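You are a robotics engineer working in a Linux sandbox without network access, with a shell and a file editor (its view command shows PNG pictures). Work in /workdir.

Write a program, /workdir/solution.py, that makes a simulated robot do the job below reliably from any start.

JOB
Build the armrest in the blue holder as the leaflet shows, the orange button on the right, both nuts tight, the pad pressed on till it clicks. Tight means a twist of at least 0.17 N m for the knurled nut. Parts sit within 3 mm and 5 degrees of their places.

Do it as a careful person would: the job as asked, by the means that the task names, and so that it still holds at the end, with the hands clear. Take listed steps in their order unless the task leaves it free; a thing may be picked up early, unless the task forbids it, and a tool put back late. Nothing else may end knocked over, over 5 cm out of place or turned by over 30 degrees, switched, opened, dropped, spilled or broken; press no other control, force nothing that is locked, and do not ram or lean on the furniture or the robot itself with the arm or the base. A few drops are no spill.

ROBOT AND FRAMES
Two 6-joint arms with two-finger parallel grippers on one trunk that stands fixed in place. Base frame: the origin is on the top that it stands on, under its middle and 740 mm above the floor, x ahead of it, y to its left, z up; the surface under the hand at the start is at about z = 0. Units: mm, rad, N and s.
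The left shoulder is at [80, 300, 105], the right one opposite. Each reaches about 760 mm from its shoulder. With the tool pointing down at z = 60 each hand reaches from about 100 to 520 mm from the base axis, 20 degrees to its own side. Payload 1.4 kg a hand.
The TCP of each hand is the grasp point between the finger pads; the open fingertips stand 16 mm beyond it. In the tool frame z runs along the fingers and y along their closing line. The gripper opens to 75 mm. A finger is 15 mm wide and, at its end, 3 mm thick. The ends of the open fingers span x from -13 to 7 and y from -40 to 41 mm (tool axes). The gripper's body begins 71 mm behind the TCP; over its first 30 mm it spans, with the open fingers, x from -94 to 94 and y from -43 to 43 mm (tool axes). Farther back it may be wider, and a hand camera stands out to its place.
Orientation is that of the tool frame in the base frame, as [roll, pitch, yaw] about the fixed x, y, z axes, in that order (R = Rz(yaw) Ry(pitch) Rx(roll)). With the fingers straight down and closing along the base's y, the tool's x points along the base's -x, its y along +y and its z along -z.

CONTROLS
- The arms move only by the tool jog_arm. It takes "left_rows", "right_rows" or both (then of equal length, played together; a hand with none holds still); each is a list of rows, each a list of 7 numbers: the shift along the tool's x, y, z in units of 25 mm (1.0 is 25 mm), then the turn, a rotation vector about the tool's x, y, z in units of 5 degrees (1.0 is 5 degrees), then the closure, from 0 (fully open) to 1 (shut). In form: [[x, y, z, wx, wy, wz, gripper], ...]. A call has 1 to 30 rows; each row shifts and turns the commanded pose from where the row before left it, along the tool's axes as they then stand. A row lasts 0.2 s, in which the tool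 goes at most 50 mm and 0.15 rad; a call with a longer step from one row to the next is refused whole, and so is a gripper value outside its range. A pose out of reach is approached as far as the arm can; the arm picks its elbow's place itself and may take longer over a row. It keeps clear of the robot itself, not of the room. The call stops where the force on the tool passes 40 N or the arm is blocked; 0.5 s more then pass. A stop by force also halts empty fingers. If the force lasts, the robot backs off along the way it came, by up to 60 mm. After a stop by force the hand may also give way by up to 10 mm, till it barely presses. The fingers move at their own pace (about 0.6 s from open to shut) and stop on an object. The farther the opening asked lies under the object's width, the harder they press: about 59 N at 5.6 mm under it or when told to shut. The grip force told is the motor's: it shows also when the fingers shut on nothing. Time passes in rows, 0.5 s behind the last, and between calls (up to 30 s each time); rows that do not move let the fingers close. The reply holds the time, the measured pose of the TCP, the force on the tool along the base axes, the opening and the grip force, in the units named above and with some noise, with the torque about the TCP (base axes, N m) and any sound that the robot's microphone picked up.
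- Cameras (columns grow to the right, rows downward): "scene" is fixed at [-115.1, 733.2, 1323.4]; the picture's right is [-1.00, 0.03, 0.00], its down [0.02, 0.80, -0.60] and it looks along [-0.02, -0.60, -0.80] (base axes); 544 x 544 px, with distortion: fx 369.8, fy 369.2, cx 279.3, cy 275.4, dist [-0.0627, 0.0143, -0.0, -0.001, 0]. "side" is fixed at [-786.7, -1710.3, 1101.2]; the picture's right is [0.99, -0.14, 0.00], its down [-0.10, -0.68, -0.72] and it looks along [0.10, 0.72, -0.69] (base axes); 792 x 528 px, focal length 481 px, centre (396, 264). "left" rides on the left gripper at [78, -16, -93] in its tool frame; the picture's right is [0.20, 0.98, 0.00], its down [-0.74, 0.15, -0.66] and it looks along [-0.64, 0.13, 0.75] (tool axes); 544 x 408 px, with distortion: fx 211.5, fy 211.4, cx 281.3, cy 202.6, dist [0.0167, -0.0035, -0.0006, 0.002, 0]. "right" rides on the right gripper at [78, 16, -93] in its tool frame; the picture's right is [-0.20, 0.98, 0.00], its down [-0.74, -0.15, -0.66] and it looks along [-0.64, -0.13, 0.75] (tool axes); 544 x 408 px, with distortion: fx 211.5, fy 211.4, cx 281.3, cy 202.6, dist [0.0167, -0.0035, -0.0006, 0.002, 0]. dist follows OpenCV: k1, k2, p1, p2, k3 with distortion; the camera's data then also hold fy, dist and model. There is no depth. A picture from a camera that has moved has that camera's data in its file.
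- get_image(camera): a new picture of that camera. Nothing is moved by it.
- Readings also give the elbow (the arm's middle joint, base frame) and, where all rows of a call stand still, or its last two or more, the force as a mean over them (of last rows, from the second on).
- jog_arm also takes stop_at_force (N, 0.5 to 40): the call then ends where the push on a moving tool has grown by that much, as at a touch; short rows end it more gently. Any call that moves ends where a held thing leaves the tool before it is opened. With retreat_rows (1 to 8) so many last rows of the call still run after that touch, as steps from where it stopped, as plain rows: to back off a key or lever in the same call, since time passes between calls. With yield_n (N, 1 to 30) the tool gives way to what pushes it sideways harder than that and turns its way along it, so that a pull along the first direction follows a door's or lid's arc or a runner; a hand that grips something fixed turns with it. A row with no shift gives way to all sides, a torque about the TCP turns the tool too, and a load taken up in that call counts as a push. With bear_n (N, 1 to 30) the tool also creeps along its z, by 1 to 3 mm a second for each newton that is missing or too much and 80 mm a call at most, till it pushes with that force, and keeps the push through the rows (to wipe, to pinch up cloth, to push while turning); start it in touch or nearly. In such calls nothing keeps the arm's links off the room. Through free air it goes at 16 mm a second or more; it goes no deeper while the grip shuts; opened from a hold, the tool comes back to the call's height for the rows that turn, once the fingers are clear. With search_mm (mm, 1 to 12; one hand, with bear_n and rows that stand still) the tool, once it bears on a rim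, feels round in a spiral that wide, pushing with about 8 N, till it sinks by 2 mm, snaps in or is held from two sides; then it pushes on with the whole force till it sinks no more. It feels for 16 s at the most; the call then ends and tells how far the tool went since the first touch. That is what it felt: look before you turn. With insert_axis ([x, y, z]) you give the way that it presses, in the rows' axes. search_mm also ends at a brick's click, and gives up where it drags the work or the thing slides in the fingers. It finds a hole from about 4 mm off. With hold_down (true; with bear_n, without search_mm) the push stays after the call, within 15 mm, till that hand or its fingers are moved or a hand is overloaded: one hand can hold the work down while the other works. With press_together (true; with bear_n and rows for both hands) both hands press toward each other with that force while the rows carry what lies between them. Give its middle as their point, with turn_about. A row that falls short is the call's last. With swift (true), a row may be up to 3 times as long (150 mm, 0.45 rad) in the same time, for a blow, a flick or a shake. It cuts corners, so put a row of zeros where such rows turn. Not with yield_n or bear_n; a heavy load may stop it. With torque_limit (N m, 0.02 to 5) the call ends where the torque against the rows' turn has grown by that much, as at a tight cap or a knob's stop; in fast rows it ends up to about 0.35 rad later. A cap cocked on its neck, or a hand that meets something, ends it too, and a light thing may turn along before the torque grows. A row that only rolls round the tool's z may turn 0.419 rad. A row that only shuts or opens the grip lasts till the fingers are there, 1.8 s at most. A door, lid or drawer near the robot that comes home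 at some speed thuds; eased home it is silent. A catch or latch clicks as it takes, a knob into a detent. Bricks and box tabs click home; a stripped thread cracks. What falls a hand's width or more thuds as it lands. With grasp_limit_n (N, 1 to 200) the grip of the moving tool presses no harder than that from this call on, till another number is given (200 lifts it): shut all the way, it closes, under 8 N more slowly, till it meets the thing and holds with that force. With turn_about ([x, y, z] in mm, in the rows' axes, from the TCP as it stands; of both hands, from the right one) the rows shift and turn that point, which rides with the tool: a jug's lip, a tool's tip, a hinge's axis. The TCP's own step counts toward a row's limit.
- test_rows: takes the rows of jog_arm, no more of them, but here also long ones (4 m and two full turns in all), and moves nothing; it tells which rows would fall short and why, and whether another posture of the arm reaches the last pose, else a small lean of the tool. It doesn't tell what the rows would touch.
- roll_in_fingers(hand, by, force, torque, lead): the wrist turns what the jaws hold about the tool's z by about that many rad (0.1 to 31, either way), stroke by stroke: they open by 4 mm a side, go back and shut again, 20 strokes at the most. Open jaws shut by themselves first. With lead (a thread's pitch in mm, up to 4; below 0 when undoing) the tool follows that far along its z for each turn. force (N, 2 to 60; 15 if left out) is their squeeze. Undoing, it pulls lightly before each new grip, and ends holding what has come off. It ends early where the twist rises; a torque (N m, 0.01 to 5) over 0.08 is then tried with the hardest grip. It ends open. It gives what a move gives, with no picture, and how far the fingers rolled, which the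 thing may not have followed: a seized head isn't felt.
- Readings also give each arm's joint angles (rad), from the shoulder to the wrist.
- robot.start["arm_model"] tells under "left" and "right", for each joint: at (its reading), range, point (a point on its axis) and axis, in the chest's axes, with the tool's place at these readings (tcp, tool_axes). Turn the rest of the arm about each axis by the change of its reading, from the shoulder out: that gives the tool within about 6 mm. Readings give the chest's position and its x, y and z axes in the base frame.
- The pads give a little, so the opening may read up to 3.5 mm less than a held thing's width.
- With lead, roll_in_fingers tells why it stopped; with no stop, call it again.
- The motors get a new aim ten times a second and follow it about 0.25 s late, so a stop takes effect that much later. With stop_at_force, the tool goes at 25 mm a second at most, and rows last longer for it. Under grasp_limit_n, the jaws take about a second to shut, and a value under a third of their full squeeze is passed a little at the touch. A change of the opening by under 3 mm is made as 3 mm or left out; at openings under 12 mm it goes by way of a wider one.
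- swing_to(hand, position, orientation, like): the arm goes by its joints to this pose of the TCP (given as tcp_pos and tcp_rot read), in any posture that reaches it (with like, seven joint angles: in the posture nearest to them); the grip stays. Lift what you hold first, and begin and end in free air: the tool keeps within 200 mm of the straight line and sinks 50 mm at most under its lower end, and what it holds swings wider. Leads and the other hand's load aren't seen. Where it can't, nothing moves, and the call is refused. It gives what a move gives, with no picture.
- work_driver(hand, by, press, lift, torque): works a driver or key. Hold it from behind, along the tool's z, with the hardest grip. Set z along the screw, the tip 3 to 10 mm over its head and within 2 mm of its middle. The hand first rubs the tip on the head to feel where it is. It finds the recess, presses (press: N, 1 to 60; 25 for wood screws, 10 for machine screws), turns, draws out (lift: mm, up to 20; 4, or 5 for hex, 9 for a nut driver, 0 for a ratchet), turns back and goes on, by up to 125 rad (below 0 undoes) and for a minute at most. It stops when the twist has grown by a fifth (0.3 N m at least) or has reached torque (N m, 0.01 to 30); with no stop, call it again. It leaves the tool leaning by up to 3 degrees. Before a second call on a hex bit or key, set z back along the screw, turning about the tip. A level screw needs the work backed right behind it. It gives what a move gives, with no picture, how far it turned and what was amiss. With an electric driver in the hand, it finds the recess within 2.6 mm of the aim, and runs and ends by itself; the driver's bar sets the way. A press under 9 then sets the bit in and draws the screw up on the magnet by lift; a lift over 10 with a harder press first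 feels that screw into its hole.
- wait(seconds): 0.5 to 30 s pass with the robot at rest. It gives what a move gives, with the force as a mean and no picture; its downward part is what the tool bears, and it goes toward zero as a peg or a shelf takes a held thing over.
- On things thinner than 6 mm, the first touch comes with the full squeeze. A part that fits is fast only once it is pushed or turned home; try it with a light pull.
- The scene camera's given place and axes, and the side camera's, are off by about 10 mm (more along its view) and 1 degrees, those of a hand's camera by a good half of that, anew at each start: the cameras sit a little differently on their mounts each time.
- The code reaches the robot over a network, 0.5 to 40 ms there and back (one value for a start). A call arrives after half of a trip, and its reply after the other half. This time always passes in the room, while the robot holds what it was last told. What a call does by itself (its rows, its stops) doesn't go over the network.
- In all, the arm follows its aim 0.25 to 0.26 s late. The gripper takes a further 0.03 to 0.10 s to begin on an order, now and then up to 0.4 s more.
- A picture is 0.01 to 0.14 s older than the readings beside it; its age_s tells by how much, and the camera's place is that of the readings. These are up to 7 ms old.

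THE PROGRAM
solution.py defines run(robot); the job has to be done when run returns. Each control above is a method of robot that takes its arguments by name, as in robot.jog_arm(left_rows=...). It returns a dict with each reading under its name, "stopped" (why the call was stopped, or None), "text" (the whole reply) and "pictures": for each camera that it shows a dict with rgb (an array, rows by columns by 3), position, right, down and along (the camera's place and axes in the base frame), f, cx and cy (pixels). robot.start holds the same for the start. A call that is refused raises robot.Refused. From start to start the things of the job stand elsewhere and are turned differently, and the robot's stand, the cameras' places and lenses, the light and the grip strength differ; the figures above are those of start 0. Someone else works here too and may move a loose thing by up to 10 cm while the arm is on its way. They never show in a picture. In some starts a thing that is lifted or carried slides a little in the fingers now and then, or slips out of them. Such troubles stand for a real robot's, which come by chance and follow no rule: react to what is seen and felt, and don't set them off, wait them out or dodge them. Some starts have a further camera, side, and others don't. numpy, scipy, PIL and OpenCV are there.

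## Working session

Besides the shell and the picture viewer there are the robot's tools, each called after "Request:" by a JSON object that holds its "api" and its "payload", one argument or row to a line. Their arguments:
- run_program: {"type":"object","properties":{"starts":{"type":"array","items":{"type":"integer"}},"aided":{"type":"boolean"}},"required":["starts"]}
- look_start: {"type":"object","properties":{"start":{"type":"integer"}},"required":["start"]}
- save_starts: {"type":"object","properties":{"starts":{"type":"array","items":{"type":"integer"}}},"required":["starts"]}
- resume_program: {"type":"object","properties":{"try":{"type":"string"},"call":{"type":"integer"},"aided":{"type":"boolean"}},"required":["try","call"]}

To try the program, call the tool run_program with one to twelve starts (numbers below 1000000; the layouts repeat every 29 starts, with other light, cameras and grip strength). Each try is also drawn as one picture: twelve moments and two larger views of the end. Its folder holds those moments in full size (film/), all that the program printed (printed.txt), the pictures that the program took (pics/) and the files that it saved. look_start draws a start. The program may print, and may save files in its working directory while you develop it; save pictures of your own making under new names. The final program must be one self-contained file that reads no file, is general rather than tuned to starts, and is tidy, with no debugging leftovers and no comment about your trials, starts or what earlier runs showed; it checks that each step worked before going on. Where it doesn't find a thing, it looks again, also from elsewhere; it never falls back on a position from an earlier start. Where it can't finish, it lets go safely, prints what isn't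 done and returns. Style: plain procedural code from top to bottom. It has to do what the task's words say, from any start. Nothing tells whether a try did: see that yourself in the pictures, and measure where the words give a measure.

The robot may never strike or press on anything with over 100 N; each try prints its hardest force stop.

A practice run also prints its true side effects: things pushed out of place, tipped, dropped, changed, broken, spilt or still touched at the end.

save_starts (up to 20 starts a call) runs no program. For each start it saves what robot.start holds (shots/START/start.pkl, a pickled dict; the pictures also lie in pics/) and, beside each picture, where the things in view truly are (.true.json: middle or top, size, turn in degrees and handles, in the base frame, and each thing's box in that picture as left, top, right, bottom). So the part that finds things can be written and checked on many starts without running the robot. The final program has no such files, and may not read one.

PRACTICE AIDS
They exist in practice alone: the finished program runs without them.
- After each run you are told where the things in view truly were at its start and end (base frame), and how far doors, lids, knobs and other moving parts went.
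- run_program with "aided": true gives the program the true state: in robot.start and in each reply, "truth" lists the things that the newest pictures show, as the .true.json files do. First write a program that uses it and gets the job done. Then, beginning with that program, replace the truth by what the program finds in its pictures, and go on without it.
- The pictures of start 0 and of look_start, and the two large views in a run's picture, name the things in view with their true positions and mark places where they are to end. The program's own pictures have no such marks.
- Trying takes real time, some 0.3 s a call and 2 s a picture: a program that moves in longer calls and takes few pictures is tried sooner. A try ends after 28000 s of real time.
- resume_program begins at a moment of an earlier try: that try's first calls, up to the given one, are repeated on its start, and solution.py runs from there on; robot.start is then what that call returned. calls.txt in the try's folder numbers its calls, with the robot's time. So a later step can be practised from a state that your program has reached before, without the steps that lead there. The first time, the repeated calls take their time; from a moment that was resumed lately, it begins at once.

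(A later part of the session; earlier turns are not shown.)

Request:
{"api": "run_program", "payload": {
  "starts": [222,223,224,225,226,227,228,229,230,231]
}}

```text
start 222: the program ran to its end; ended at 1301 s after 713 calls; force stops 0; side effects: none; picture: runs/062_start222/film.png
truly, at the start (base frame, mm): arm bracket middle [315.0, 168.0, 83.0], turned -86.0 degrees; guide sleeve middle [243.0, 382.0, 20.0], turned 66.0 degrees; arm column middle [192.0, 146.0, 68.0], turned -79.0 degrees; height button middle [325.0, -128.0, 19.0], turned 50.0 degrees; head cover middle [332.0, -401.0, 13.0], turned -84.0 degrees; knurled nut middle [133.0, -42.0, 6.0], turned -9.0 degrees; knurled nut middle [111.0, -176.0, 6.0], turned -115.0 degrees; arm pad middle [440.0, -230.0, 16.0], turned 84.0 degrees; column stand middle [366.0, 300.0, 16.0], turned -90.0 degrees; fittings board middle [256.0, -230.0, 6.0], turned -90.0 degrees; leaflet middle [621.0, -313.0, 133.0], turned -89.0 degrees
truly, at the end (base frame, mm): arm bracket middle [335.0, 0.0, 95.0], turned -91.0 degrees; guide sleeve middle [276.0, 1.0, 80.0], turned 89.0 degrees; arm column middle [276.0, 1.0, 168.0], turned -92.0 degrees; head cover middle [277.0, 0.0, 211.0], turned 88.0 degrees; arm pad middle [277.0, 0.0, 233.0], turned 88.0 degrees; column stand middle [366.0, 300.0, 16.0], turned -90.0 degrees; fittings board middle [256.0, -230.0, 6.0], turned -90.0 degrees
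Done: the bracket.
Done: the sleeve.
Done: the column.
Done: the button.
Done: the spring.
Done: the cover.
Done: the first nut.
Done: the second nut.
Done: the pad.

start 223: the program ran to its end; ended at 1339 s after 704 calls; force stops 0; side effects: none; picture: runs/062_start223/film.png
truly, at the start (base frame, mm): arm bracket middle [457.0, 163.0, 83.0], turned -155.0 degrees; guide sleeve middle [137.0, 8.0, 20.0], turned -164.0 degrees; arm column middle [203.0, 183.0, 68.0], turned -94.0 degrees; height button middle [282.0, -8.0, 19.0], turned 45.0 degrees; head cover middle [339.0, -161.0, 13.0], turned -87.0 degrees; knurled nut middle [115.0, -47.0, 6.0], turned -22.0 degrees; knurled nut middle [256.0, -181.0, 14.0], turned -1.0 degrees; arm pad middle [423.0, -161.0, 16.0], turned -94.0 degrees; column stand middle [366.0, 400.0, 16.0], turned -90.0 degrees; fittings board middle [264.0, -154.0, 6.0], turned -87.0 degrees; leaflet middle [589.0, -146.0, 133.0], turned -89.0 degrees
truly, at the end (base frame, mm): arm bracket middle [335.0, 100.0, 95.0], turned -91.0 degrees; guide sleeve middle [276.0, 100.0, 80.0], turned -91.0 degrees; arm column middle [276.0, 101.0, 168.0], turned -91.0 degrees; height button middle [276.0, 54.0, 198.0], turned 150.0 degrees; head cover middle [277.0, 101.0, 211.0], turned -91.0 degrees; knurled nut middle [277.0, 176.0, 229.0], turned 55.0 degrees; knurled nut middle [275.0, 26.0, 229.0], turned -46.0 degrees; arm pad middle [277.0, 101.0, 233.0], turned -91.0 degrees; column stand middle [366.0, 400.0, 16.0], turned -90.0 degrees; fittings board middle [264.0, -154.0, 6.0], turned -87.0 degrees
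Done: the bracket.
Done: the sleeve.
Done: the column.
Done: the button.
Done: the spring.
Done: the cover.
Done: the first nut.
Done: the second nut.
Done: the pad.

start 224: the program ran to its end; ended at 1335 s after 720 calls; force stops 0; side effects: none; picture: runs/062_start224/film.png
truly, at the start (base frame, mm): arm bracket middle [166.0, 55.0, 83.0], turned -144.0 degrees; guide sleeve middle [315.0, 187.0, 20.0], turned 147.0 degrees; arm column middle [554.0, 174.0, 68.0], turned -110.0 degrees; height button middle [311.0, -118.0, 19.0], turned -121.0 degrees; head cover middle [351.0, -256.0, 13.0], turned -91.0 degrees; knurled nut middle [235.0, -205.0, 10.0], turned 173.0 degrees; knurled nut middle [197.0, -342.0, 14.0], turned -18.0 degrees; arm pad middle [435.0, -216.0, 16.0], turned -89.0 degrees; column stand middle [488.0, 152.0, 16.0], turned -66.0 degrees; leaflet middle [601.0, -251.0, 133.0], turned -95.0 degrees; fittings board middle [208.0, -250.0, 6.0], turned -83.0 degrees
truly, at the end (base frame, mm): arm bracket middle [335.0, 0.0, 95.0], turned -91.0 degrees; guide sleeve middle [277.0, 0.0, 80.0], turned 90.0 degrees; arm column middle [277.0, 1.0, 168.0], turned -91.0 degrees; height button middle [275.0, -46.0, 198.0], turned -137.0 degrees; head cover middle [277.0, 0.0, 211.0], turned -91.0 degrees; arm pad middle [277.0, 0.0, 233.0], turned -91.0 degrees; fittings board middle [207.0, -250.0, 6.0], turned -83.0 degrees
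Done: the bracket.
Done: the sleeve.
Done: the column.
Done: the button.
Done: the spring.
Done: the cover.
Done: the first nut.
Done: the second nut.
Done: the pad.

start 225: the program ran to its end; ended at 1336 s after 744 calls; force stops 0; side effects: none; picture: runs/062_start225/film.png
truly, at the start (base frame, mm): arm bracket middle [476.0, 57.0, 83.0], turned 71.0 degrees; guide sleeve middle [276.0, 117.0, 20.0], turned -148.0 degrees; arm column middle [437.0, 303.0, 68.0], turned -97.0 degrees; height button middle [255.0, -138.0, 19.0], turned 89.0 degrees; button spring middle [305.0, -208.0, 14.0], turned -180.0 degrees; head cover middle [150.0, -46.0, 13.0], turned 79.0 degrees; knurled nut middle [193.0, -391.0, 6.0], turned 143.0 degrees; arm pad middle [430.0, -223.0, 16.0], turned -93.0 degrees; column stand middle [366.0, 300.0, 16.0], turned -90.0 degrees; fittings board middle [313.0, -281.0, 6.0], turned -93.0 degrees; leaflet middle [596.0, -283.0, 133.0], turned -91.0 degrees
truly, at the end (base frame, mm): arm bracket middle [334.0, 0.0, 95.0], turned -91.0 degrees; guide sleeve middle [276.0, 0.0, 80.0], turned -90.0 degrees; arm column middle [276.0, 1.0, 168.0], turned -91.0 degrees; height button middle [275.0, -46.0, 198.0], turned 68.0 degrees; head cover middle [276.0, 0.0, 211.0], turned 89.0 degrees; knurled nut middle [274.0, -74.0, 229.0], turned -104.0 degrees; arm pad middle [276.0, 0.0, 233.0], turned -91.0 degrees; fittings board middle [313.0, -281.0, 6.0], turned -93.0 degrees; column stand middle [366.0, 300.0, 16.0], turned -90.0 degrees
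Done: the bracket.
Done: the sleeve.
Done: the column.
Done: the button.
Done: the spring.
Done: the cover.
Done: the first nut.
Done: the second nut.
Done: the pad.

start 226: the program ran to its end; ended at 1127 s after 616 calls; force stops 0; side effects: none; picture: runs/062_start226/film.png
truly, at the start (base frame, mm): arm bracket middle [142.0, 56.0, 83.0], turned 151.0 degrees; guide sleeve middle [565.0, 95.0, 20.0], turned 36.0 degrees; arm column middle [343.0, -20.0, 80.0], turned 50.0 degrees; height button middle [188.0, -218.0, 19.0], turned 40.0 degrees; button spring middle [366.0, 120.0, 6.0], turned -51.0 degrees; head cover middle [344.0, -260.0, 13.0], turned -95.0 degrees; knurled nut middle [92.0, -142.0, 6.0], turned 151.0 degrees; knurled nut middle [164.0, -268.0, 6.0], turned 75.0 degrees; arm pad middle [441.0, -250.0, 16.0], turned -98.0 degrees; column stand middle [366.0, 300.0, 16.0], turned -90.0 degrees; fittings board middle [256.0, -230.0, 6.0], turned -90.0 degrees; leaflet middle [612.0, -302.0, 133.0], turned -89.0 degrees
truly, at the end (base frame, mm): arm bracket middle [335.0, 0.0, 95.0], turned -91.0 degrees; guide sleeve middle [277.0, 0.0, 80.0], turned 90.0 degrees; arm column middle [276.0, 1.0, 168.0], turned -90.0 degrees; head cover middle [276.0, 1.0, 211.0], turned -90.0 degrees; knurled nut middle [92.0, -142.0, 6.0], turned 151.0 degrees; knurled nut middle [136.0, -318.0, 6.0], turned 76.0 degrees; arm pad middle [441.0, -250.0, 16.0], turned -98.0 degrees; fittings board middle [256.0, -230.0, 6.0], turned -90.0 degrees; column stand middle [366.0, 300.0, 16.0], turned -90.0 degrees
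Done: the bracket.
Done: the sleeve.
Trying again: the column does not go onto the bracket.
Done: the column.
Done: the button.
Done: the spring.
Done: the cover.
Trying again: no hand can take the first nut to its seat.
Trying again: no hand can take the first nut to its seat.
Trying again: no hand can take the first nut to its seat.
Trying again: no hand can take the first nut to its seat.
Trying again: no hand can take the first nut to its seat.
Trying again: no hand can take the first nut to its seat.
Trying again: no hand can take the first nut to its seat.
Trying again: no hand can take the first nut to its seat.
Trying again: no hand can take the first nut to its seat.
Trying again: no hand can take the first nut to its seat.
Trying again: no hand can take the first nut to its seat.
Trying again: no hand can take the first nut to its seat.
Trying again: no hand can take the first nut to its seat.
Trying again: no hand can take the first nut to its seat.
Trying again: no hand can take the first nut to its seat.
Trying again: no hand can take the first nut to its seat.
Trying again: no hand can take the first nut to its seat.
Trying again: no hand can take the first nut to its seat.
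Trying again: no hand can take the first nut to its seat.
Trying again: no hand can take the first nut to its seat.
Trying again: no hand can take the first nut to its seat.
Trying again: no hand can take the first nut to its seat.
Trying again: no hand can take the first nut to its seat.
Trying again: no hand can take the first nut to its seat.
Stopped because the first nut could not be fitted. Not done: first nut, second nut, pad.

start 227: the program ran to its end; ended at 1565 s after 906 calls; force stops 0; side effects: none; picture: runs/062_start227/film.png
truly, at the start (base frame, mm): arm bracket middle [223.0, -28.0, 83.0], turned 125.0 degrees; guide sleeve middle [34.0, -144.0, 20.0], turned -25.0 degrees; arm column middle [171.0, 126.0, 68.0], turned 37.0 degrees; height button middle [350.0, -258.0, 13.0], turned -51.0 degrees; button spring middle [366.0, -192.0, 6.0], turned 49.0 degrees; head cover middle [337.0, 79.0, 13.0], turned 172.0 degrees; knurled nut middle [433.0, -217.0, 6.0], turned -4.0 degrees; knurled nut middle [543.0, -387.0, 6.0], turned -97.0 degrees; arm pad middle [539.0, -214.0, 16.0], turned -49.0 degrees; fittings board middle [345.0, -350.0, 6.0], turned -55.0 degrees; leaflet middle [698.0, -138.0, 133.0], turned -43.0 degrees; column stand middle [48.0, 123.0, 16.0], turned -57.0 degrees
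truly, at the end (base frame, mm): arm bracket middle [308.0, -117.0, 95.0], turned -46.0 degrees; guide sleeve middle [266.0, -157.0, 80.0], turned -45.0 degrees; arm column middle [266.0, -157.0, 168.0], turned -47.0 degrees; height button middle [298.0, -191.0, 198.0], turned -165.0 degrees; head cover middle [266.0, -157.0, 211.0], turned 134.0 degrees; knurled nut middle [215.0, -103.0, 229.0], turned -35.0 degrees; arm pad middle [266.0, -157.0, 233.0], turned 134.0 degrees; fittings board middle [345.0, -350.0, 6.0], turned -55.0 degrees; column stand middle [48.0, 123.0, 16.0], turned -57.0 degrees
Done: the bracket.
Trying again: the sleeve does not go onto the bracket.
Done: the sleeve.
Done: the column.
Done: the button.
Done: the spring.
Done: the cover.
Done: the first nut.
Done: the second nut.
Done: the pad.

start 228: the program ran to its end; ended at 1628 s after 983 calls; force stops 0; side effects: none; picture: runs/062_start228/film.png
truly, at the start (base frame, mm): arm bracket middle [432.0, 18.0, 83.0], turned -71.0 degrees; guide sleeve middle [284.0, 189.0, 20.0], turned 117.0 degrees; arm column middle [181.0, 157.0, 68.0], turned -123.0 degrees; height button middle [185.0, -299.0, 19.0], turned 37.0 degrees; head cover middle [329.0, -356.0, 13.0], turned -91.0 degrees; arm pad middle [427.0, -362.0, 16.0], turned -95.0 degrees; column stand middle [366.0, 200.0, 16.0], turned -90.0 degrees; fittings board middle [256.0, -330.0, 6.0], turned -90.0 degrees; leaflet middle [605.0, -397.0, 133.0], turned -95.0 degrees
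truly, at the end (base frame, mm): arm bracket middle [334.0, -100.0, 95.0], turned -91.0 degrees; guide sleeve middle [276.0, -100.0, 80.0], turned 90.0 degrees; arm column middle [276.0, -100.0, 168.0], turned -92.0 degrees; height button middle [275.0, -147.0, 198.0], turned -179.0 degrees; head cover middle [276.0, -99.0, 211.0], turned 88.0 degrees; arm pad middle [276.0, -99.0, 233.0], turned -92.0 degrees; fittings board middle [256.0, -330.0, 6.0], turned -90.0 degrees; column stand middle [366.0, 200.0, 16.0], turned -90.0 degrees
Done: the bracket.
Done: the sleeve.
Trying again: the column does not go onto the bracket.
Done: the column.
Done: the button.
Done: the spring.
Trying again: the cover does not go onto the column.
Done: the cover.
Done: the first nut.
Done: the second nut.
Done: the pad.

start 229: the program ran to its end; ended at 1348 s after 726 calls; force stops 0; side effects: none; picture: runs/062_start229/film.png
truly, at the start (base frame, mm): arm bracket middle [156.0, 450.0, 83.0], turned 81.0 degrees; guide sleeve middle [525.0, 118.0, 20.0], turned 178.0 degrees; arm column middle [300.0, 337.0, 68.0], turned 106.0 degrees; height button middle [124.0, 35.0, 19.0], turned 173.0 degrees; head cover middle [343.0, -150.0, 13.0], turned 97.0 degrees; knurled nut middle [96.0, -168.0, 6.0], turned 1.0 degrees; knurled nut middle [54.0, -146.0, 6.0], turned 18.0 degrees; arm pad middle [427.0, -121.0, 16.0], turned -90.0 degrees; column stand middle [413.0, 419.0, 16.0], turned -110.0 degrees; leaflet middle [595.0, -186.0, 133.0], turned -84.0 degrees; fittings board middle [256.0, -130.0, 6.0], turned -90.0 degrees
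truly, at the end (base frame, mm): arm bracket middle [334.0, 100.0, 95.0], turned -91.0 degrees; guide sleeve middle [276.0, 100.0, 80.0], turned -90.0 degrees; arm column middle [276.0, 101.0, 168.0], turned -91.0 degrees; height button middle [276.0, 54.0, 198.0], turned 121.0 degrees; head cover middle [276.0, 101.0, 211.0], turned 89.0 degrees; knurled nut middle [277.0, 176.0, 229.0], turned 61.0 degrees; knurled nut middle [275.0, 26.0, 229.0], turned 91.0 degrees; arm pad middle [276.0, 101.0, 233.0], turned -91.0 degrees; column stand middle [413.0, 419.0, 16.0], turned -110.0 degrees; fittings board middle [256.0, -130.0, 6.0], turned -90.0 degrees
Done: the bracket.
Done: the sleeve.
Done: the column.
Done: the button.
Done: the spring.
Done: the cover.
Done: the first nut.
Done: the second nut.
Done: the pad.

start 230: the program ran to its end; ended at 1396 s after 762 calls; force stops 0; side effects: none; picture: runs/062_start230/film.png
truly, at the start (base frame, mm): arm bracket middle [311.0, 241.0, 83.0], turned -63.0 degrees; guide sleeve middle [221.0, 419.0, 20.0], turned 126.0 degrees; arm column middle [548.0, 284.0, 68.0], turned -29.0 degrees; height button middle [125.0, -40.0, 19.0], turned 172.0 degrees; head cover middle [337.0, -140.0, 13.0], turned -94.0 degrees; knurled nut middle [128.0, -171.0, 6.0], turned 14.0 degrees; knurled nut middle [165.0, -241.0, 6.0], turned -30.0 degrees; arm pad middle [430.0, -115.0, 16.0], turned -84.0 degrees; leaflet middle [586.0, -223.0, 133.0], turned -90.0 degrees; column stand middle [480.0, 313.0, 16.0], turned -100.0 degrees; fittings board middle [256.0, -130.0, 6.0], turned -90.0 degrees
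truly, at the end (base frame, mm): arm bracket middle [335.0, 100.0, 95.0], turned -91.0 degrees; guide sleeve middle [276.0, 100.0, 80.0], turned 89.0 degrees; arm column middle [276.0, 101.0, 168.0], turned -91.0 degrees; height button middle [276.0, 53.0, 198.0], turned 135.0 degrees; head cover middle [276.0, 101.0, 211.0], turned -91.0 degrees; knurled nut middle [275.0, 26.0, 229.0], turned 100.0 degrees; knurled nut middle [277.0, 176.0, 229.0], turned 10.0 degrees; arm pad middle [276.0, 101.0, 233.0], turned -91.0 degrees; fittings board middle [256.0, -130.0, 6.0], turned -90.0 degrees; column stand middle [480.0, 313.0, 16.0], turned -100.0 degrees
Done: the bracket.
Done: the sleeve.
Done: the column.
Done: the button.
Done: the spring.
Done: the cover.
Done: the first nut.
Done: the second nut.
Done: the pad.

start 231: the program ran to its end; ended at 1700 s after 942 calls; force stops 0; side effects: none; picture: runs/062_start231/film.png
truly, at the start (base frame, mm): arm bracket middle [455.0, 33.0, 83.0], turned -24.0 degrees; guide sleeve middle [104.0, 110.0, 20.0], turned 126.0 degrees; arm column middle [308.0, 278.0, 68.0], turned 98.0 degrees; height button middle [233.0, -131.0, 19.0], turned -117.0 degrees; head cover middle [362.0, -336.0, 13.0], turned -87.0 degrees; knurled nut middle [348.0, -212.0, 6.0], turned -89.0 degrees; arm pad middle [442.0, -360.0, 16.0], turned -88.0 degrees; column stand middle [364.0, 237.0, 16.0], turned -106.0 degrees; fittings board middle [256.0, -330.0, 6.0], turned -90.0 degrees; leaflet middle [604.0, -338.0, 133.0], turned -86.0 degrees
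truly, at the end (base frame, mm): arm bracket middle [335.0, -100.0, 95.0], turned -91.0 degrees; guide sleeve middle [276.0, -100.0, 80.0], turned 90.0 degrees; arm column middle [276.0, -100.0, 168.0], turned -92.0 degrees; height button middle [275.0, -147.0, 198.0], turned -70.0 degrees; head cover middle [276.0, -100.0, 211.0], turned 88.0 degrees; arm pad middle [276.0, -100.0, 233.0], turned -92.0 degrees; fittings board middle [256.0, -330.0, 6.0], turned -90.0 degrees; column stand middle [364.0, 237.0, 16.0], turned -106.0 degrees
Done: the bracket.
Done: the sleeve.
Trying again: the right arm was stopped on its way.
Trying again: the column has slipped out of the fingers.
Done: the column.
Done: the button.
Done: the spring.
Done: the cover.
Done: the first nut.
Done: the second nut.
Done: the pad.
```

```bash
cd /workdir; cmp solution.py final_062.py; cat src/g_plan.py; ls runs/062_start226; tail -5 runs/062_start226/calls.txt | cut -c1-200
```

```text
# ---------------------------------------------------------------- choosing grips

BACK_OFF, RISKY = 42., 30.
SIGHT_LINE = np.linspace(CAMERA_PLACE, (0, 0, 12), 15)[5:-2]
SPARES = np.array([18., 12., 6.])  # by how much the fingers open beyond a part: the widest that there is room for
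SWING_LOAD = 2.  # kg mm about the closing line that cost one unit, since they make a part swing in the fingers


def opening_for(width, spare=SPARES[0]):
    return min(width + spare, FULL_OPENING)


def backed(T, by=BACK_OFF):
    """The tool drawn back along its fingers."""
    return shifted(T, -by * T[..., :3, 2])


def spun(shape, pose):
    """All poses in which the shape looks the same, along a new last batch axis."""
    return pose[..., None, :, :] @ frame(R=turn(2, np.arange(shape.spins) * 2 * np.pi / shape.spins))


def ease(room, radii):
    """The room round spheres as a share of what they should have: little for a fingertip, more for the bulk."""
    return (room / np.minimum(1 + .6 * radii, 12)).min(-1)


def grips(shape):
    """The ways to grip a shape that stay clear of it: a table of hand, width, dislike and tool pose on the shape."""
    found, closing = [], (turn(2, -np.pi / 2), np.eye(3), turn(0, np.pi / 2))
    for hand, place in itertools.product(HANDS, shape.sites):
        flips = (0, np.pi) if shape.spins == 1 or place.axis == 2 else (0,)
        near = norm(shape.at - place.point) < 45
        leans = np.arange(72 // (shape.spins if place.axis == 2 else 1)) * 5 * DEG
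        R = np.concatenate([closing[place.axis] @ turn(2, flip) @ turn(1, leans) for flip in flips])
        holds, balls = frame(place.point - R @ (-1, 0, place.bite), R), hand_balls(hand, opening_for(place.width))
        centres = carry(np.array([holds, backed(holds, BACK_OFF / 2), backed(holds)]), balls[:, :3])
        clear = ease(depth(shape.pieces, centres) - balls[:, 3], balls[:, 3]).min(0)
        eyes = carry(holds, [CAMERA_PLACE * (1, MIRROR[hand], 1)])
        sights = unit(eyes - shape.at[near])
        facing = np.maximum((sights * shape.n1[near]).sum(-1), (sights * shape.n2[near]).sum(-1)).max(1)
        dislikes = place.dislike + np.interp(facing, (.03, .1, .17), (RISKY, 3, 0))  # seen end on, it shows no swing
        found += [(hand, place.width, dislike + 1 / min(room, 1), hold)
                  for room, dislike, hold in zip(clear, dislikes, holds) if room > .5]
    return np.array(found, [("hand", "U5"), ("width", float), ("dislike", float), ("hold", float, (4, 4))])


def along_path(tools, path):
    """The tool poses drawn back and raised by each pair of distances on the path, along a new first axis."""
    return np.array([shifted(backed(tools, back), UP * rise) for back, rise in path])


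def awkwardness(hand, tools, path, opening, things, mass=0.):
    """A cost for the path at each tool pose: over RISKY if it is barely within reach or clear, infinite if it is not.

    It costs more if the mass makes the arm sag far, if the camera's view is barred or if the hand was stopped there.
    """
    flat = tools.reshape(-1, 4, 4)
    cost = np.full(len(flat), np.inf)
    able = np.flatnonzero(carry(flat, np.array([(86., 0, -104), (-80, 0, -72)]))[..., 2].min(1) > 18)
    able = able[joint_margin(hand, solve_joints(hand, flat[able])) > 0]
    for batch in np.array_split(able, len(able) // 300 + 1):
        q = solve_joints(hand, along_path(flat[batch], path))
        margin = joint_margin(hand, q).min(0)
        batch, q, margin = batch[margin > .03], q[:, margin > .03], margin[margin > .03]
        centres, radii = arm_balls(hand, q, opening)
        room = ease(room_to(things, centres, radii), radii).min(0)
        clear = room > .2
        room = np.minimum(room[clear], robot_room(hand, q[:, clear], centres[:, clear], radii, PARKED).min(0) / 20)
        risk = RISKY * (room < .45) + RISKY * (margin[clear] < .06)
        sag = mass / 9.81e-3 * (load_torque(hand, q[0, clear], np.array([0, 0, 0, 1.])) ** 2 / STIFFNESS).sum(-1)
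        blind = room_to(things, carry(flat[batch[clear]], SIGHT_LINE * (1, MIRROR[hand], 1)), 3., -np.inf).min(-1) < 0
        cramp = 1 / room.clip(.1, 1.5) + .15 / margin[clear].clip(None, .35)
        cost[batch[clear]] = np.where(room > .2, cramp + risk + (sag / 40) ** 4 + 3 * blind, np.inf)
    marks = np.array([(0., 0, 0), (0, 0, -80), (0, 60, 0)])
    for stop in state.arms[hand].stops:
        cost[able] += 6 * np.exp(-(norm(carry(flat[able], marks) - carry(stop, marks)).max(-1) / 80) ** 2)
    return cost.reshape(tools.shape[:-2])


def hold_costs(shape, choices, poses, things, rise=40., spare=SPARES[0]):
    """The cost of each grip for a shape at these poses and their likes, if it comes from or goes up by rise."""
    path, likes = ((0, 0), (BACK_OFF / 2, 0), (BACK_OFF, 0), (0, rise / 2), (0, rise)), spun(shape, poses)
    levers = np.cross(choices["hold"][:, :3, 1], shape.centre - carry(choices["hold"], [(0, 0, 5)])[:, 0])
    costs = abs(likes[..., 2, :3] @ levers.T) * shape.mass / SWING_LOAD
    for hand, width in np.unique(choices[["hand", "width"]]):
        same = (choices["hand"] == hand) & (choices["width"] == width)
        tools = likes[..., None, :, :] @ choices["hold"][same]
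        costs[..., same] += awkwardness(hand, tools, path, opening_for(width, spare), things, shape.mass)
    return costs


def spare_costs(shape, choices, pose, things, rise=40.):
    """The costs of holding for each of the spares, since among other things the fingers may have to open less."""
    return np.array([hold_costs(shape, choices, pose, things, rise, spare) + (SPARES[0] - spare) / 2
                     for spare in SPARES])


def seat_costs(shape, choices, goal, things, rise):
    """The least cost of each grip at the seat."""
    return spare_costs(shape, choices, goal, things, rise).min((0, 1))


def free_spots(thing, count, kinds):
    """Random poses for the thing on free parts of the table, in the ways to rest that have these numbers."""
    rests, kinds = np.array(thing.shape.rests), state.rng.choice(kinds, 24 * count)
    places = state.rng.uniform((130, -450, 0), (540, 450, 0), (len(kinds), 3))
    poses = frame(places, turn(2, state.rng.uniform(0, 2 * np.pi, len(kinds)))) @ rests[kinds]
    outlines = carry(poses, thing.shape.outline[::3])
    room = np.minimum(room_to(standing(thing) + FOOT_PLATES, outlines, 0., -np.inf),
                      room_to([state.things["holder"]], outlines, 14., -np.inf))
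    on_table = depth([state.table], outlines[..., :2]).max(-1) < -10
    return poses[on_table & (room.min(-1) > 25) & (norm(outlines[..., :2]).min(-1) > 100)][:count]


def stopovers(thing, choices, ends, things, count, tipped):
    """Free spots at which a grip that suits one end of the move (given by its costs there) suits the spot, too.

    An upright thing stays upright unless it may be tipped.
    """
    like_now, chosen = rest_like(thing.shape, thing.pose), []
    spots = free_spots(thing, count * 6, [0, like_now, *range(len(thing.shape.rests) if like_now or tipped else 1)])
    for costs in ends:
        able = np.flatnonzero(costs < costs.min() + RISKY / 2)
        few = choices[state.rng.permutation(able)[:max(3, 24 // thing.shape.spins)]]
        chosen += list(np.argsort(hold_costs(thing.shape, few, spots, things).min((1, 2)))[:count // 2])
    return list(spots[np.unique(chosen)])


def new_move(shape, choice, costs, goal):
    """A move with that grip, with the spare and on the like side that cost least; the last move has no goal."""
    spare, like = np.unravel_index(costs.argmin(), costs.shape)
    return SimpleNamespace(hand=str(choice["hand"]), width=choice["width"], goal=goal,
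                           opening=opening_for(choice["width"], SPARES[spare]),
                           hold=spun(shape, np.eye(4))[like] @ choice["hold"])


def plan_move(thing, goal, rise, later):
    """The first move of the easiest way to the goal, which may lead over places where the thing is gripped anew.

    If the things as they will stand later are given, the thing is only to be set aside until then.
    """
    shape, choices, now = thing.shape, grips(thing.shape), standing(thing)
    always = now + [other for other in later if not any(other is present for present in now)]
    taking = spare_costs(shape, choices, thing.pose, now)
    poses, costs = [thing.pose, goal], [taking.min((0, 1)), seat_costs(shape, choices, goal, later or now, rise)]
    if not np.isfinite(np.min(costs, 1)).all():
        raise Trouble(f"no hand can take the {thing.name} to its seat")
    for count, enough in ((0, 8), (30, 14), (50, 24), (80, 45), (120, np.inf)):
        if count:
            wanted = count // (4 if shape.spins == ROUND else 1)
            spots = stopovers(thing, choices, costs[:2], always, wanted, tipped=count > 50)
            spots += state.stopovers.pop(thing.name, [])
            for batch in np.array_split(np.array(spots), len(spots) // 10 + 1):
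                tipping = 6 * (thing.pose[2, 2] - batch[:, 2, 2:3]).clip(0)
                costs += list(hold_costs(shape, choices, batch, always).min(1) + tipping)
            poses += spots
        table = np.array(costs)
        moves = np.array([(row + table + choices["dislike"]).min(1) for row in table])
        moves[1, 0] += np.inf if later else 0
        lengths, onward = dijkstra(moves, indices=1, return_predecessors=True)
        if lengths[0] < enough:
            break
    else:
        raise Trouble(f"no grip on the {thing.name} leads to its seat")
    best = (table[0] + table[onward[0]] + choices["dislike"]).argmin()
    state.stopovers[thing.name] = [poses[onward[onward[0]]]] if onward[onward[0]] > 1 else []
    return new_move(shape, choices[best], taking[..., best], poses[onward[0]] if onward[0] > 1 else None)


def plan_tipping(thing, goal, rise):
    """The move that lays the thing on its side where it is easiest to take on to the goal, its other end up."""
    shape, choices, things = thing.shape, grips(thing.shape), standing(thing)
    taking, seating = spare_costs(shape, choices, thing.pose, things), seat_costs(shape, choices, goal, things, rise)
    spots, costs = free_spots(thing, 24, [1]), []
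    for spot in spots:
        down, up = hold_costs(shape, choices, np.array([spot, half_turned(shape, spot, axis=0)]), things).min(1)
        onward = min((up + choices["dislike"] + seating).min(), RISKY)
        costs.append(taking.min((0, 1)) + choices["dislike"] + down + onward)
    if not np.isfinite(costs).any():
        raise Trouble(f"no hand can lay the {thing.name} on its side")
    spot, best = np.unravel_index(np.argmin(costs), np.shape(costs))
    print("  tipping", np.min(costs), spots[spot][:3, 3], choices[best]["hand"], choices[best]["hold"][2, :3])  #DBG
    return new_move(shape, choices[best], taking[..., best], spots[spot])
calls.txt
film
film.png
pics
printed.txt
solution.py
612 1110.3 s jog_arm
613 1110.3 s get_image
614 1115.7 s jog_arm
615 1115.7 s get_image
616 1126.9 s jog_arm
```

View /workdir/runs/062_start226/film.png

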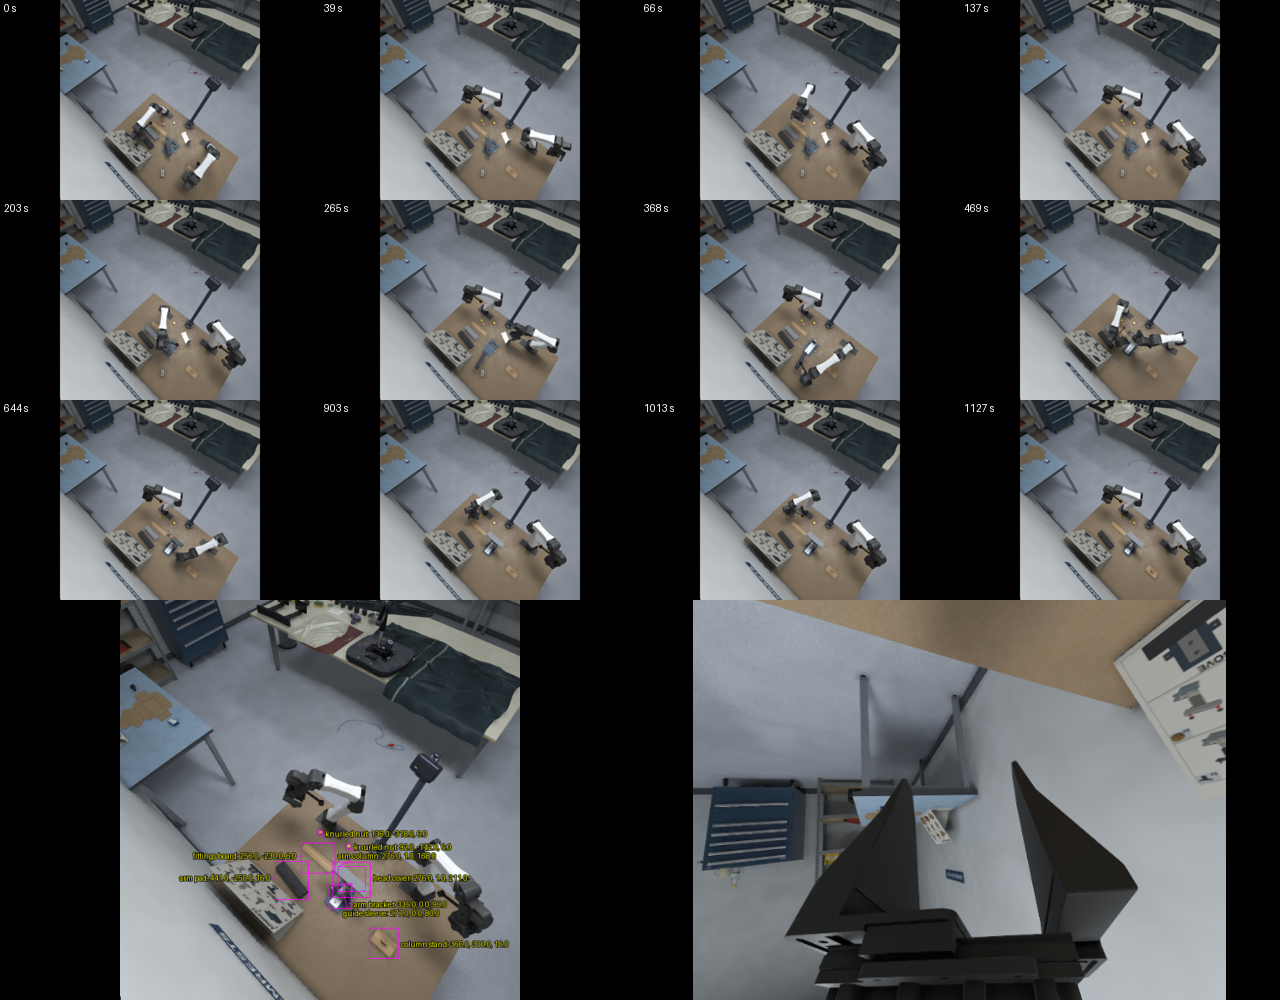

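```bash
cd /workdir; sed -n 1,135p src/d_arm.py; cat dev/offl.py; ls runs/*/ck_*.pkl | tail -8
```

```text
# ---------------------------------------------------------------- the robot's own body

FULL_OPENING, CAMERA_PLACE = 75., np.array([77.5, 16.05, -93.4])
FINGER_LEVELS = ((15.6, (-6.7, 5), (0, 2.9)), (-11.6, (-30.4, 5.4), (.9, 7.4)), (-38, (-54.6, 5.5), (2.6, 18.3)),
                 (-54, (-92, 6), (3, 26)))
FINGER = [np.vstack([oblong(x, y, z) for z, x, y in pair]) for pair in zip(FINGER_LEVELS, FINGER_LEVELS[1:])]
FINGERS = {side: shape(*[piece * (1, side, 1) for piece in FINGER], spacing=3, edges_above=-34) for side in (1, -1)}
FINGER_BALLS = np.array([(x, thick / 2, z, thick / 2) for z, back, thick in (
    (14.2, -8, 3), (9, -12.5, 4), (2, -18.5, 5.2), (-7, -26.5, 6.8), (-18, -36, 10), (-30, -47, 15), (-43, -68, 21))
    for x in np.linspace(back + thick / 2, 5.4 - thick / 2, 3 + (z < 0))])
BODY_BALLS = np.array([(x, y, -72, 18) for x in (-80, -57, -33, -10) for y in (-32, -11, 11, 32)]
                      + [(-44, 0, z, 38) for z in (-110, -140, -170)]
                      + [(x, 0, -122 + x / 6, 14) for x in (0, 22, 44, 66)], float)
# Spheres round the links: the joint before, the distances along the link and towards its back, and the radius.
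UPPER_ARM_RADIUS = 50.
LINK_BALLS = np.array([(3, 37, 0, 40), (3, 74, 0, 38), (3, 74, 42, 36), (3, 74, 68, 38), (3, 35, 38, 32)]
                      + [(2, 252 - 40 * i, 9.8 * i, 40) for i in range(6)] + [(2, 20, 35, 46)]
                      + [(1, 44 * i, 0, UPPER_ARM_RADIUS) for i in range(1, 7)])
SURE_RADIUS, LOW_THINGS = 230., 16.
BEARINGS = turn(2, np.arange(-60, 61, 10) * DEG)[..., 0].T
PARKED = np.array([-1., -.55, 1.72, 1.35, 1.57, 0.])
WRIST_OFF_AXIS = 65.  # any nearer to the first joint's axis, and the tool's pose no longer tells where the elbow is
MAST = np.vstack([(0, 0, 0, 60), np.linspace((0, 0, 40, 32), (0, 0, 160, 32), 4),
                  np.linspace((-14, 0, 100, 32), (-164, 0, 518, 32), 11),
                  (-162, 0, 580, 45), (-162, 0, 650, 45), (-89, 0, 588, 45)])
FIXTURES = [np.array([[*FOOT[hand][:2], z, 62] for z in (0, 50, 100)]) for hand in HANDS] + [MAST]
FOOT_PLATES, BARRED_TO_HANDS = (
    [SimpleNamespace(shape=shape(box), pose=frame(FOOT[hand] * (1, 1, 0)), hand=None) for hand in HANDS]
    for box in (block(84, 210, (0, 22)), block(84, 222, (0, 66))))


def hand_balls(hand, opening):
    """Spheres (x, y, z, radius in tool axes) that stand for the gripper and its camera."""
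    finger = FINGER_BALLS + (0, opening / 2, 0, 0)
    return np.vstack([finger, finger * (1, -1, 1, 1), BODY_BALLS, (86, 18 * MIRROR[hand], -104, 22)])


def arm_balls(hand, q, opening):
    """Centres and radii of the spheres that stand for a whole arm, for one or many sets of joint angles."""
    points, axes, T = linkage(hand, q)
    balls = hand_balls(hand, opening)
    starts = points[..., LINK_BALLS[:, 0].astype(int), :]
    along = unit(points[..., LINK_BALLS[:, 0].astype(int) + 1, :] - starts)
    links = starts + LINK_BALLS[:, 1:2] * along + LINK_BALLS[:, 2:3] * np.cross(along, axes[..., 1:2, :])
    return np.concatenate([carry(T, balls[:, :3]), links], -2), np.r_[balls[:, 3], LINK_BALLS[:, 3]]


def padded(centres, radii):
    """Fewer and larger spheres for an arm, which the other arm's must not touch."""
    links = len(radii) - len(LINK_BALLS)
    kept = np.r_[1:links:3, links:len(radii)]
    return centres[..., kept, :], (radii + 12 + np.r_[np.zeros(links), 35 * (LINK_BALLS[:, 0] == 2)])[kept]


def room_to(things, centres, radii, table=0.):
    """The distance of each sphere from the nearest of the things and from a table at that height."""
    room = centres[..., 2] - radii - table
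    radii = np.broadcast_to(radii, room.shape)
    for thing in things:
        local = carry(inverse(thing.pose), centres)
        near = norm(local - thing.shape.middle) < thing.shape.reach + radii + 40
        if near.any():
            room[near] = np.minimum(room[near], depth(thing.shape.pieces, local[near]) - radii[near])
    return room


def room_between(centres, radii, balls):
    """The least distance between each set of spheres and some fixed spheres."""
    squares = (centres ** 2).sum(-1)[..., None] - 2 * centres @ balls[:, :3].T + (balls[:, :3] ** 2).sum(-1)
    return (np.sqrt(np.maximum(squares, 0)) - balls[:, 3] - radii[:, None]).min((-1, -2))


def standing(*but):
    """The things that have been found and that no hand holds."""
    return [thing for thing in state.things.values() if thing.hand is None and not any(thing is b for b in but)]


def robot_room(hand, q, centres, radii, other_q=None):
    """The distance of an arm's spheres from the mast, the arms' feet, its own axis and the other arm."""
    arm, other = state.arms[hand], state.arms[OTHER[hand]]
    balls = np.column_stack(padded(*arm_balls(other.hand, other.q if other_q is None else other_q, other.opening)))
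    grip, (points, _, tool) = slice(-len(LINK_BALLS)), linkage(hand, q)
    as_read = carry(linkage(hand, q - arm.errors[OFFSET], as_read=True)[2] @ inverse(tool), centres[..., grip, :])
    return np.min([room_between(centres, radii, MAST), norm(points[..., 4, :2] - FOOT[hand][:2]) - WRIST_OFF_AXIS,
                   room_between(centres, radii + 25, FIXTURES[HANDS.index(other.hand)]),
                   room_between(centres[..., :-13, :], radii[:-13] + 10, FIXTURES[HANDS.index(hand)]),
                   room_between(*padded(centres, radii), balls),
                   room_to(BARRED_TO_HANDS, as_read, radii[grip], -np.inf).min(-1)], 0)


def room_to_unseen(hand, centres, radii):
    """The distance of an arm's spheres from wherever the things that have not been found might stand."""
    height = max([SHAPES[KINDS[name]].corners[:, 2].max() for name in state.missing if name != "leaflet"], default=0)
    room = (centres[..., 2] - radii - height)[..., radii < UPPER_ARM_RADIUS].min(-1)
    if "leaflet" in state.missing:
        room = np.minimum(room, (state.sure_room - centres @ BEARINGS - radii[:, None]).min((-1, -2)))
    return room


def travel_room(hand, q):
    """The free room round the arm, and round what it holds, at each set of joint angles."""
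    arm, other = state.arms[hand], state.arms[OTHER[hand]]
    centres, radii = arm_balls(hand, q, arm.opening)
    others = standing()
    if other.load:
        others.append(SimpleNamespace(shape=other.load.shape, pose=other.pose @ other.load.pose))
    room = np.min([room_to(others, centres, radii, LOW_THINGS).min(-1), robot_room(hand, q, centres, radii),
                   room_to_unseen(hand, centres, radii)], 0)
    if arm.load:
        outline = carry(linkage(hand, q)[2] @ arm.load.pose, arm.load.shape.outline)
        balls = np.vstack(FIXTURES + [np.column_stack(arm_balls(other.hand, other.q, other.opening))[1::2]])
        room = np.min([room, room_to(others, outline, 0.).min(-1),
                       room_between(outline, np.full(outline.shape[-2], 5.), balls)], 0)
    return room


# ---------------------------------------------------------------- calibration model

GEAR_PLAY = np.array([.0028, .001, .0012, .0012, .0016, .0012])


def true_angles(hand, motors, way, burden):
    """Where the links are when the motors read so and last went that way."""
    errors = state.arms[hand].errors
    return motors + errors[OFFSET] + errors[SAG] * own_weight(hand, motors, burden) + errors[SLACK] * way


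def motor_angles(hand, q, way=0.):
    motors = q - state.arms[hand].errors[OFFSET]
    return motors + q - true_angles(hand, motors, way, state.arms[hand].burden)


def joint_margin(hand, q):
from sv import *
import json
def shots_from(run, first, last):
    fs=sorted(glob.glob(f'../runs/{run}/pics/*.png'),key=lambda f:int(os.path.basename(f).split('_')[0])); out=[]
    for f in fs:
        n,hand=os.path.basename(f)[:-4].split('_')
        if not first<=int(n)<=last or hand not in HANDS: continue
        p=json.load(open(f[:-3]+'json')); p['rgb']=cv2.imread(f)[...,::-1]
        state.robot=SimpleNamespace(get_image=lambda camera:{'pictures':{camera:p}},n=0)
        for a in state.arms.values(): a.motors=PARKED.copy(); a.stance=None; a.way=np.zeros(6); a.opening=62.
        out.append(take(hand))
    return out
runs/058_start205/ck_sleeve.pkl
runs/058_start205/ck_sleeve_held.pkl
runs/058_start205/ck_spring.pkl
runs/058_start205/ck_spring_held.pkl
runs/058_start205/ck_survey.pkl
runs/061_start204/ck_bracket.pkl
runs/061_start204/ck_bracket_held.pkl
runs/061_start204/ck_survey.pkl
```

```bash
cd /workdir; sed -n 75,169p src/a_geo.py; python - <<'EOF'
import glob,cv2,numpy as np
fs=sorted(glob.glob('runs/062_start226/pics/*.png'))[-4:]
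print(fs)
ims=[cv2.imread(f) for f in fs]
cv2.imwrite('view/a.png',np.vstack([np.hstack(ims[:2]),np.hstack(ims[2:])]))
EOF
```

```text
def unit(v):
    return v / np.maximum(np.linalg.norm(v, axis=-1, keepdims=True), 1e-9)


def norm(v):
    return np.linalg.norm(v, axis=-1)


def heading(T):
    return np.arctan2(T[1, 0], T[0, 0])


def pointing(yaw, lean, roll=0.):
    """Tool axes: fingers down, leaned towards the direction yaw, then rolled about themselves."""
    return turn(2, yaw) @ turn(1, np.pi - np.asarray(lean)) @ turn(2, roll)


# ---------------------------------------------------------------- arm kinematics

MIRROR = {"left": -1, "right": 1}
FOOT = {"left": np.array([60., 300., 105.]), "right": np.array([60., -300., 105.])}
UPPER_ARM, FOREARM, WRIST, TOOL = 264., np.array([-60., 0., 245.]), 74., np.array([44., 0., 166.35])
LOWEST = np.array([-2.4, -1.3, .5, -1.5, .3, -2.0])
HIGHEST = np.array([2.4, 2.0, 2.85, 1.5, 2.84, 2.0])
LINK_MASS = (0., 1.47, .98, .47, .4, .7)

# What the readings leave out: joint offsets, sag under load, gear slack, and the seats of the camera and the arm.
OFFSET, SAG, SLACK, MOUNT, SEAT = (slice(i, i + 6) for i in range(0, 30, 6))
USUAL_ERRORS = np.r_[np.zeros(6), 0, .0009, .0005, .0085, .017, 0,
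                     -.0025, -.0008, -.0004, -.001, -.0014, -.0012, np.zeros(12)]
ERROR_SPREAD = np.r_[np.full(6, .04), 1e-5, .001, .002, .004, .005, 1e-5, np.full(6, .0006),
                     7, 5, 7, .007, .007, .007, 8, 5, 5, .015, .015, 1e-5]


def foot_of(hand, as_read):
    """Where the arm is mounted, as the robot's readings take it or as the cameras have found it."""
    return frame(FOOT[hand]) if as_read else nudged(frame(FOOT[hand]), state.arms[hand].errors[SEAT])


def linkage(hand, q, as_read=False):
    """A point on each joint's axis, the axes and the tool pose, for one or many sets of joint angles."""
    s, q, foot = MIRROR[hand], np.asarray(q, float), foot_of(hand, as_read)
    R = foot[:3, :3] @ turn(2, s * q[..., 0])
    swing_axis, pitch_axis, shoulder = s * R[..., 2], R[..., 1], foot[:3, 3] + 20 * R[..., 0]
    R = R @ turn(1, q[..., 1])
    elbow = shoulder + UPPER_ARM * R[..., 2]
    R = R @ turn(1, q[..., 2])
    wrist = elbow + R @ FOREARM
    R = R @ turn(1, q[..., 3])
    centre, swivel_axis = wrist + WRIST * R[..., 2], s * R[..., 0]
    R = R @ turn(0, s * (q[..., 4] - np.pi / 2)) @ turn(2, s * q[..., 5])
    points = np.stack([foot[:3, 3] + 0 * shoulder, shoulder, elbow, wrist, centre, centre], -2)
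    axes = np.stack([swing_axis, pitch_axis, pitch_axis, pitch_axis, swivel_axis, s * R[..., 2]], -2)
    return points, axes, frame(centre + R @ TOOL, R)


def solve_joints(hand, T, as_read=False):
    """Joint angles for one or many tool poses; where the arm is too short, the elbow comes out beyond its limit."""
    T = inverse(foot_of(hand, as_read)) @ T
    s, R = MIRROR[hand], T[..., :3, :3]
    w = T[..., :3, 3] - R @ TOOL
    swing = np.arctan2(w[..., 1], w[..., 0])
    M = turn(2, -swing) @ R
    pitch = (np.arctan2(M[..., 0, 2], M[..., 2, 2]) + 1) % (2 * np.pi) - 1
    r, z = norm(w[..., :2]) - 20 - WRIST * np.sin(pitch), w[..., 2] - WRIST * np.cos(pitch)
    length = norm(FOREARM)
    cosine = (r * r + z * z - UPPER_ARM ** 2 - length ** 2) / (2 * UPPER_ARM * length)
    bend = np.arccos(np.clip(cosine, -1, 1))
    shoulder = np.arctan2(r, z) - np.arctan2(length * np.sin(bend), UPPER_ARM + length * np.cos(bend))
    elbow = bend - np.arctan2(FOREARM[0], FOREARM[2])
    return np.stack([s * swing, shoulder, elbow, pitch - shoulder - elbow,
                     np.pi / 2 - s * np.arcsin(np.clip(M[..., 1, 2], -1, 1)),
                     s * np.arctan2(M[..., 1, 0], M[..., 1, 1])], -1)


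def jacobian(hand, q, point):
    """How a point on the tool shifts and turns with each joint (6 x 6)."""
    points, axes, _ = linkage(hand, q)
    return np.c_[np.cross(axes, point - points), axes].T


def load_torque(hand, q, burden):
    """The torque (N m) on each joint from a burden: a mass (kg) times its place [x, y, z, 1] in the tool frame."""
    points, axes, T = linkage(hand, q)
    return (np.cross((T @ burden)[..., None, :3] - burden[3] * points, -9.81e-3 * UP) * axes).sum(-1)


def own_weight(hand, q, burden):
    """The torque (N m) that the weight of the arm and of its burden puts on each joint."""
    points, axes, T = linkage(hand, q)
    middles = (points + np.roll(points, -1, -2)) / 2
    middles[..., 5, :] = points[..., 5, :] + 80 * T[..., :3, 2]
    mass = np.array(LINK_MASS)[:, None]
    beyond = np.flip(np.cumsum(np.flip(mass * middles, -2), -2), -2) - np.cumsum(mass[::-1], 0)[::-1] * points
    return (np.cross(beyond, -9.81e-3 * UP) * axes).sum(-1) + load_torque(hand, q, burden)
['runs/062_start226/pics/660_right.png', 'runs/062_start226/pics/662_right.png', 'runs/062_start226/pics/664_right.png', 'runs/062_start226/pics/666_right.png']
```

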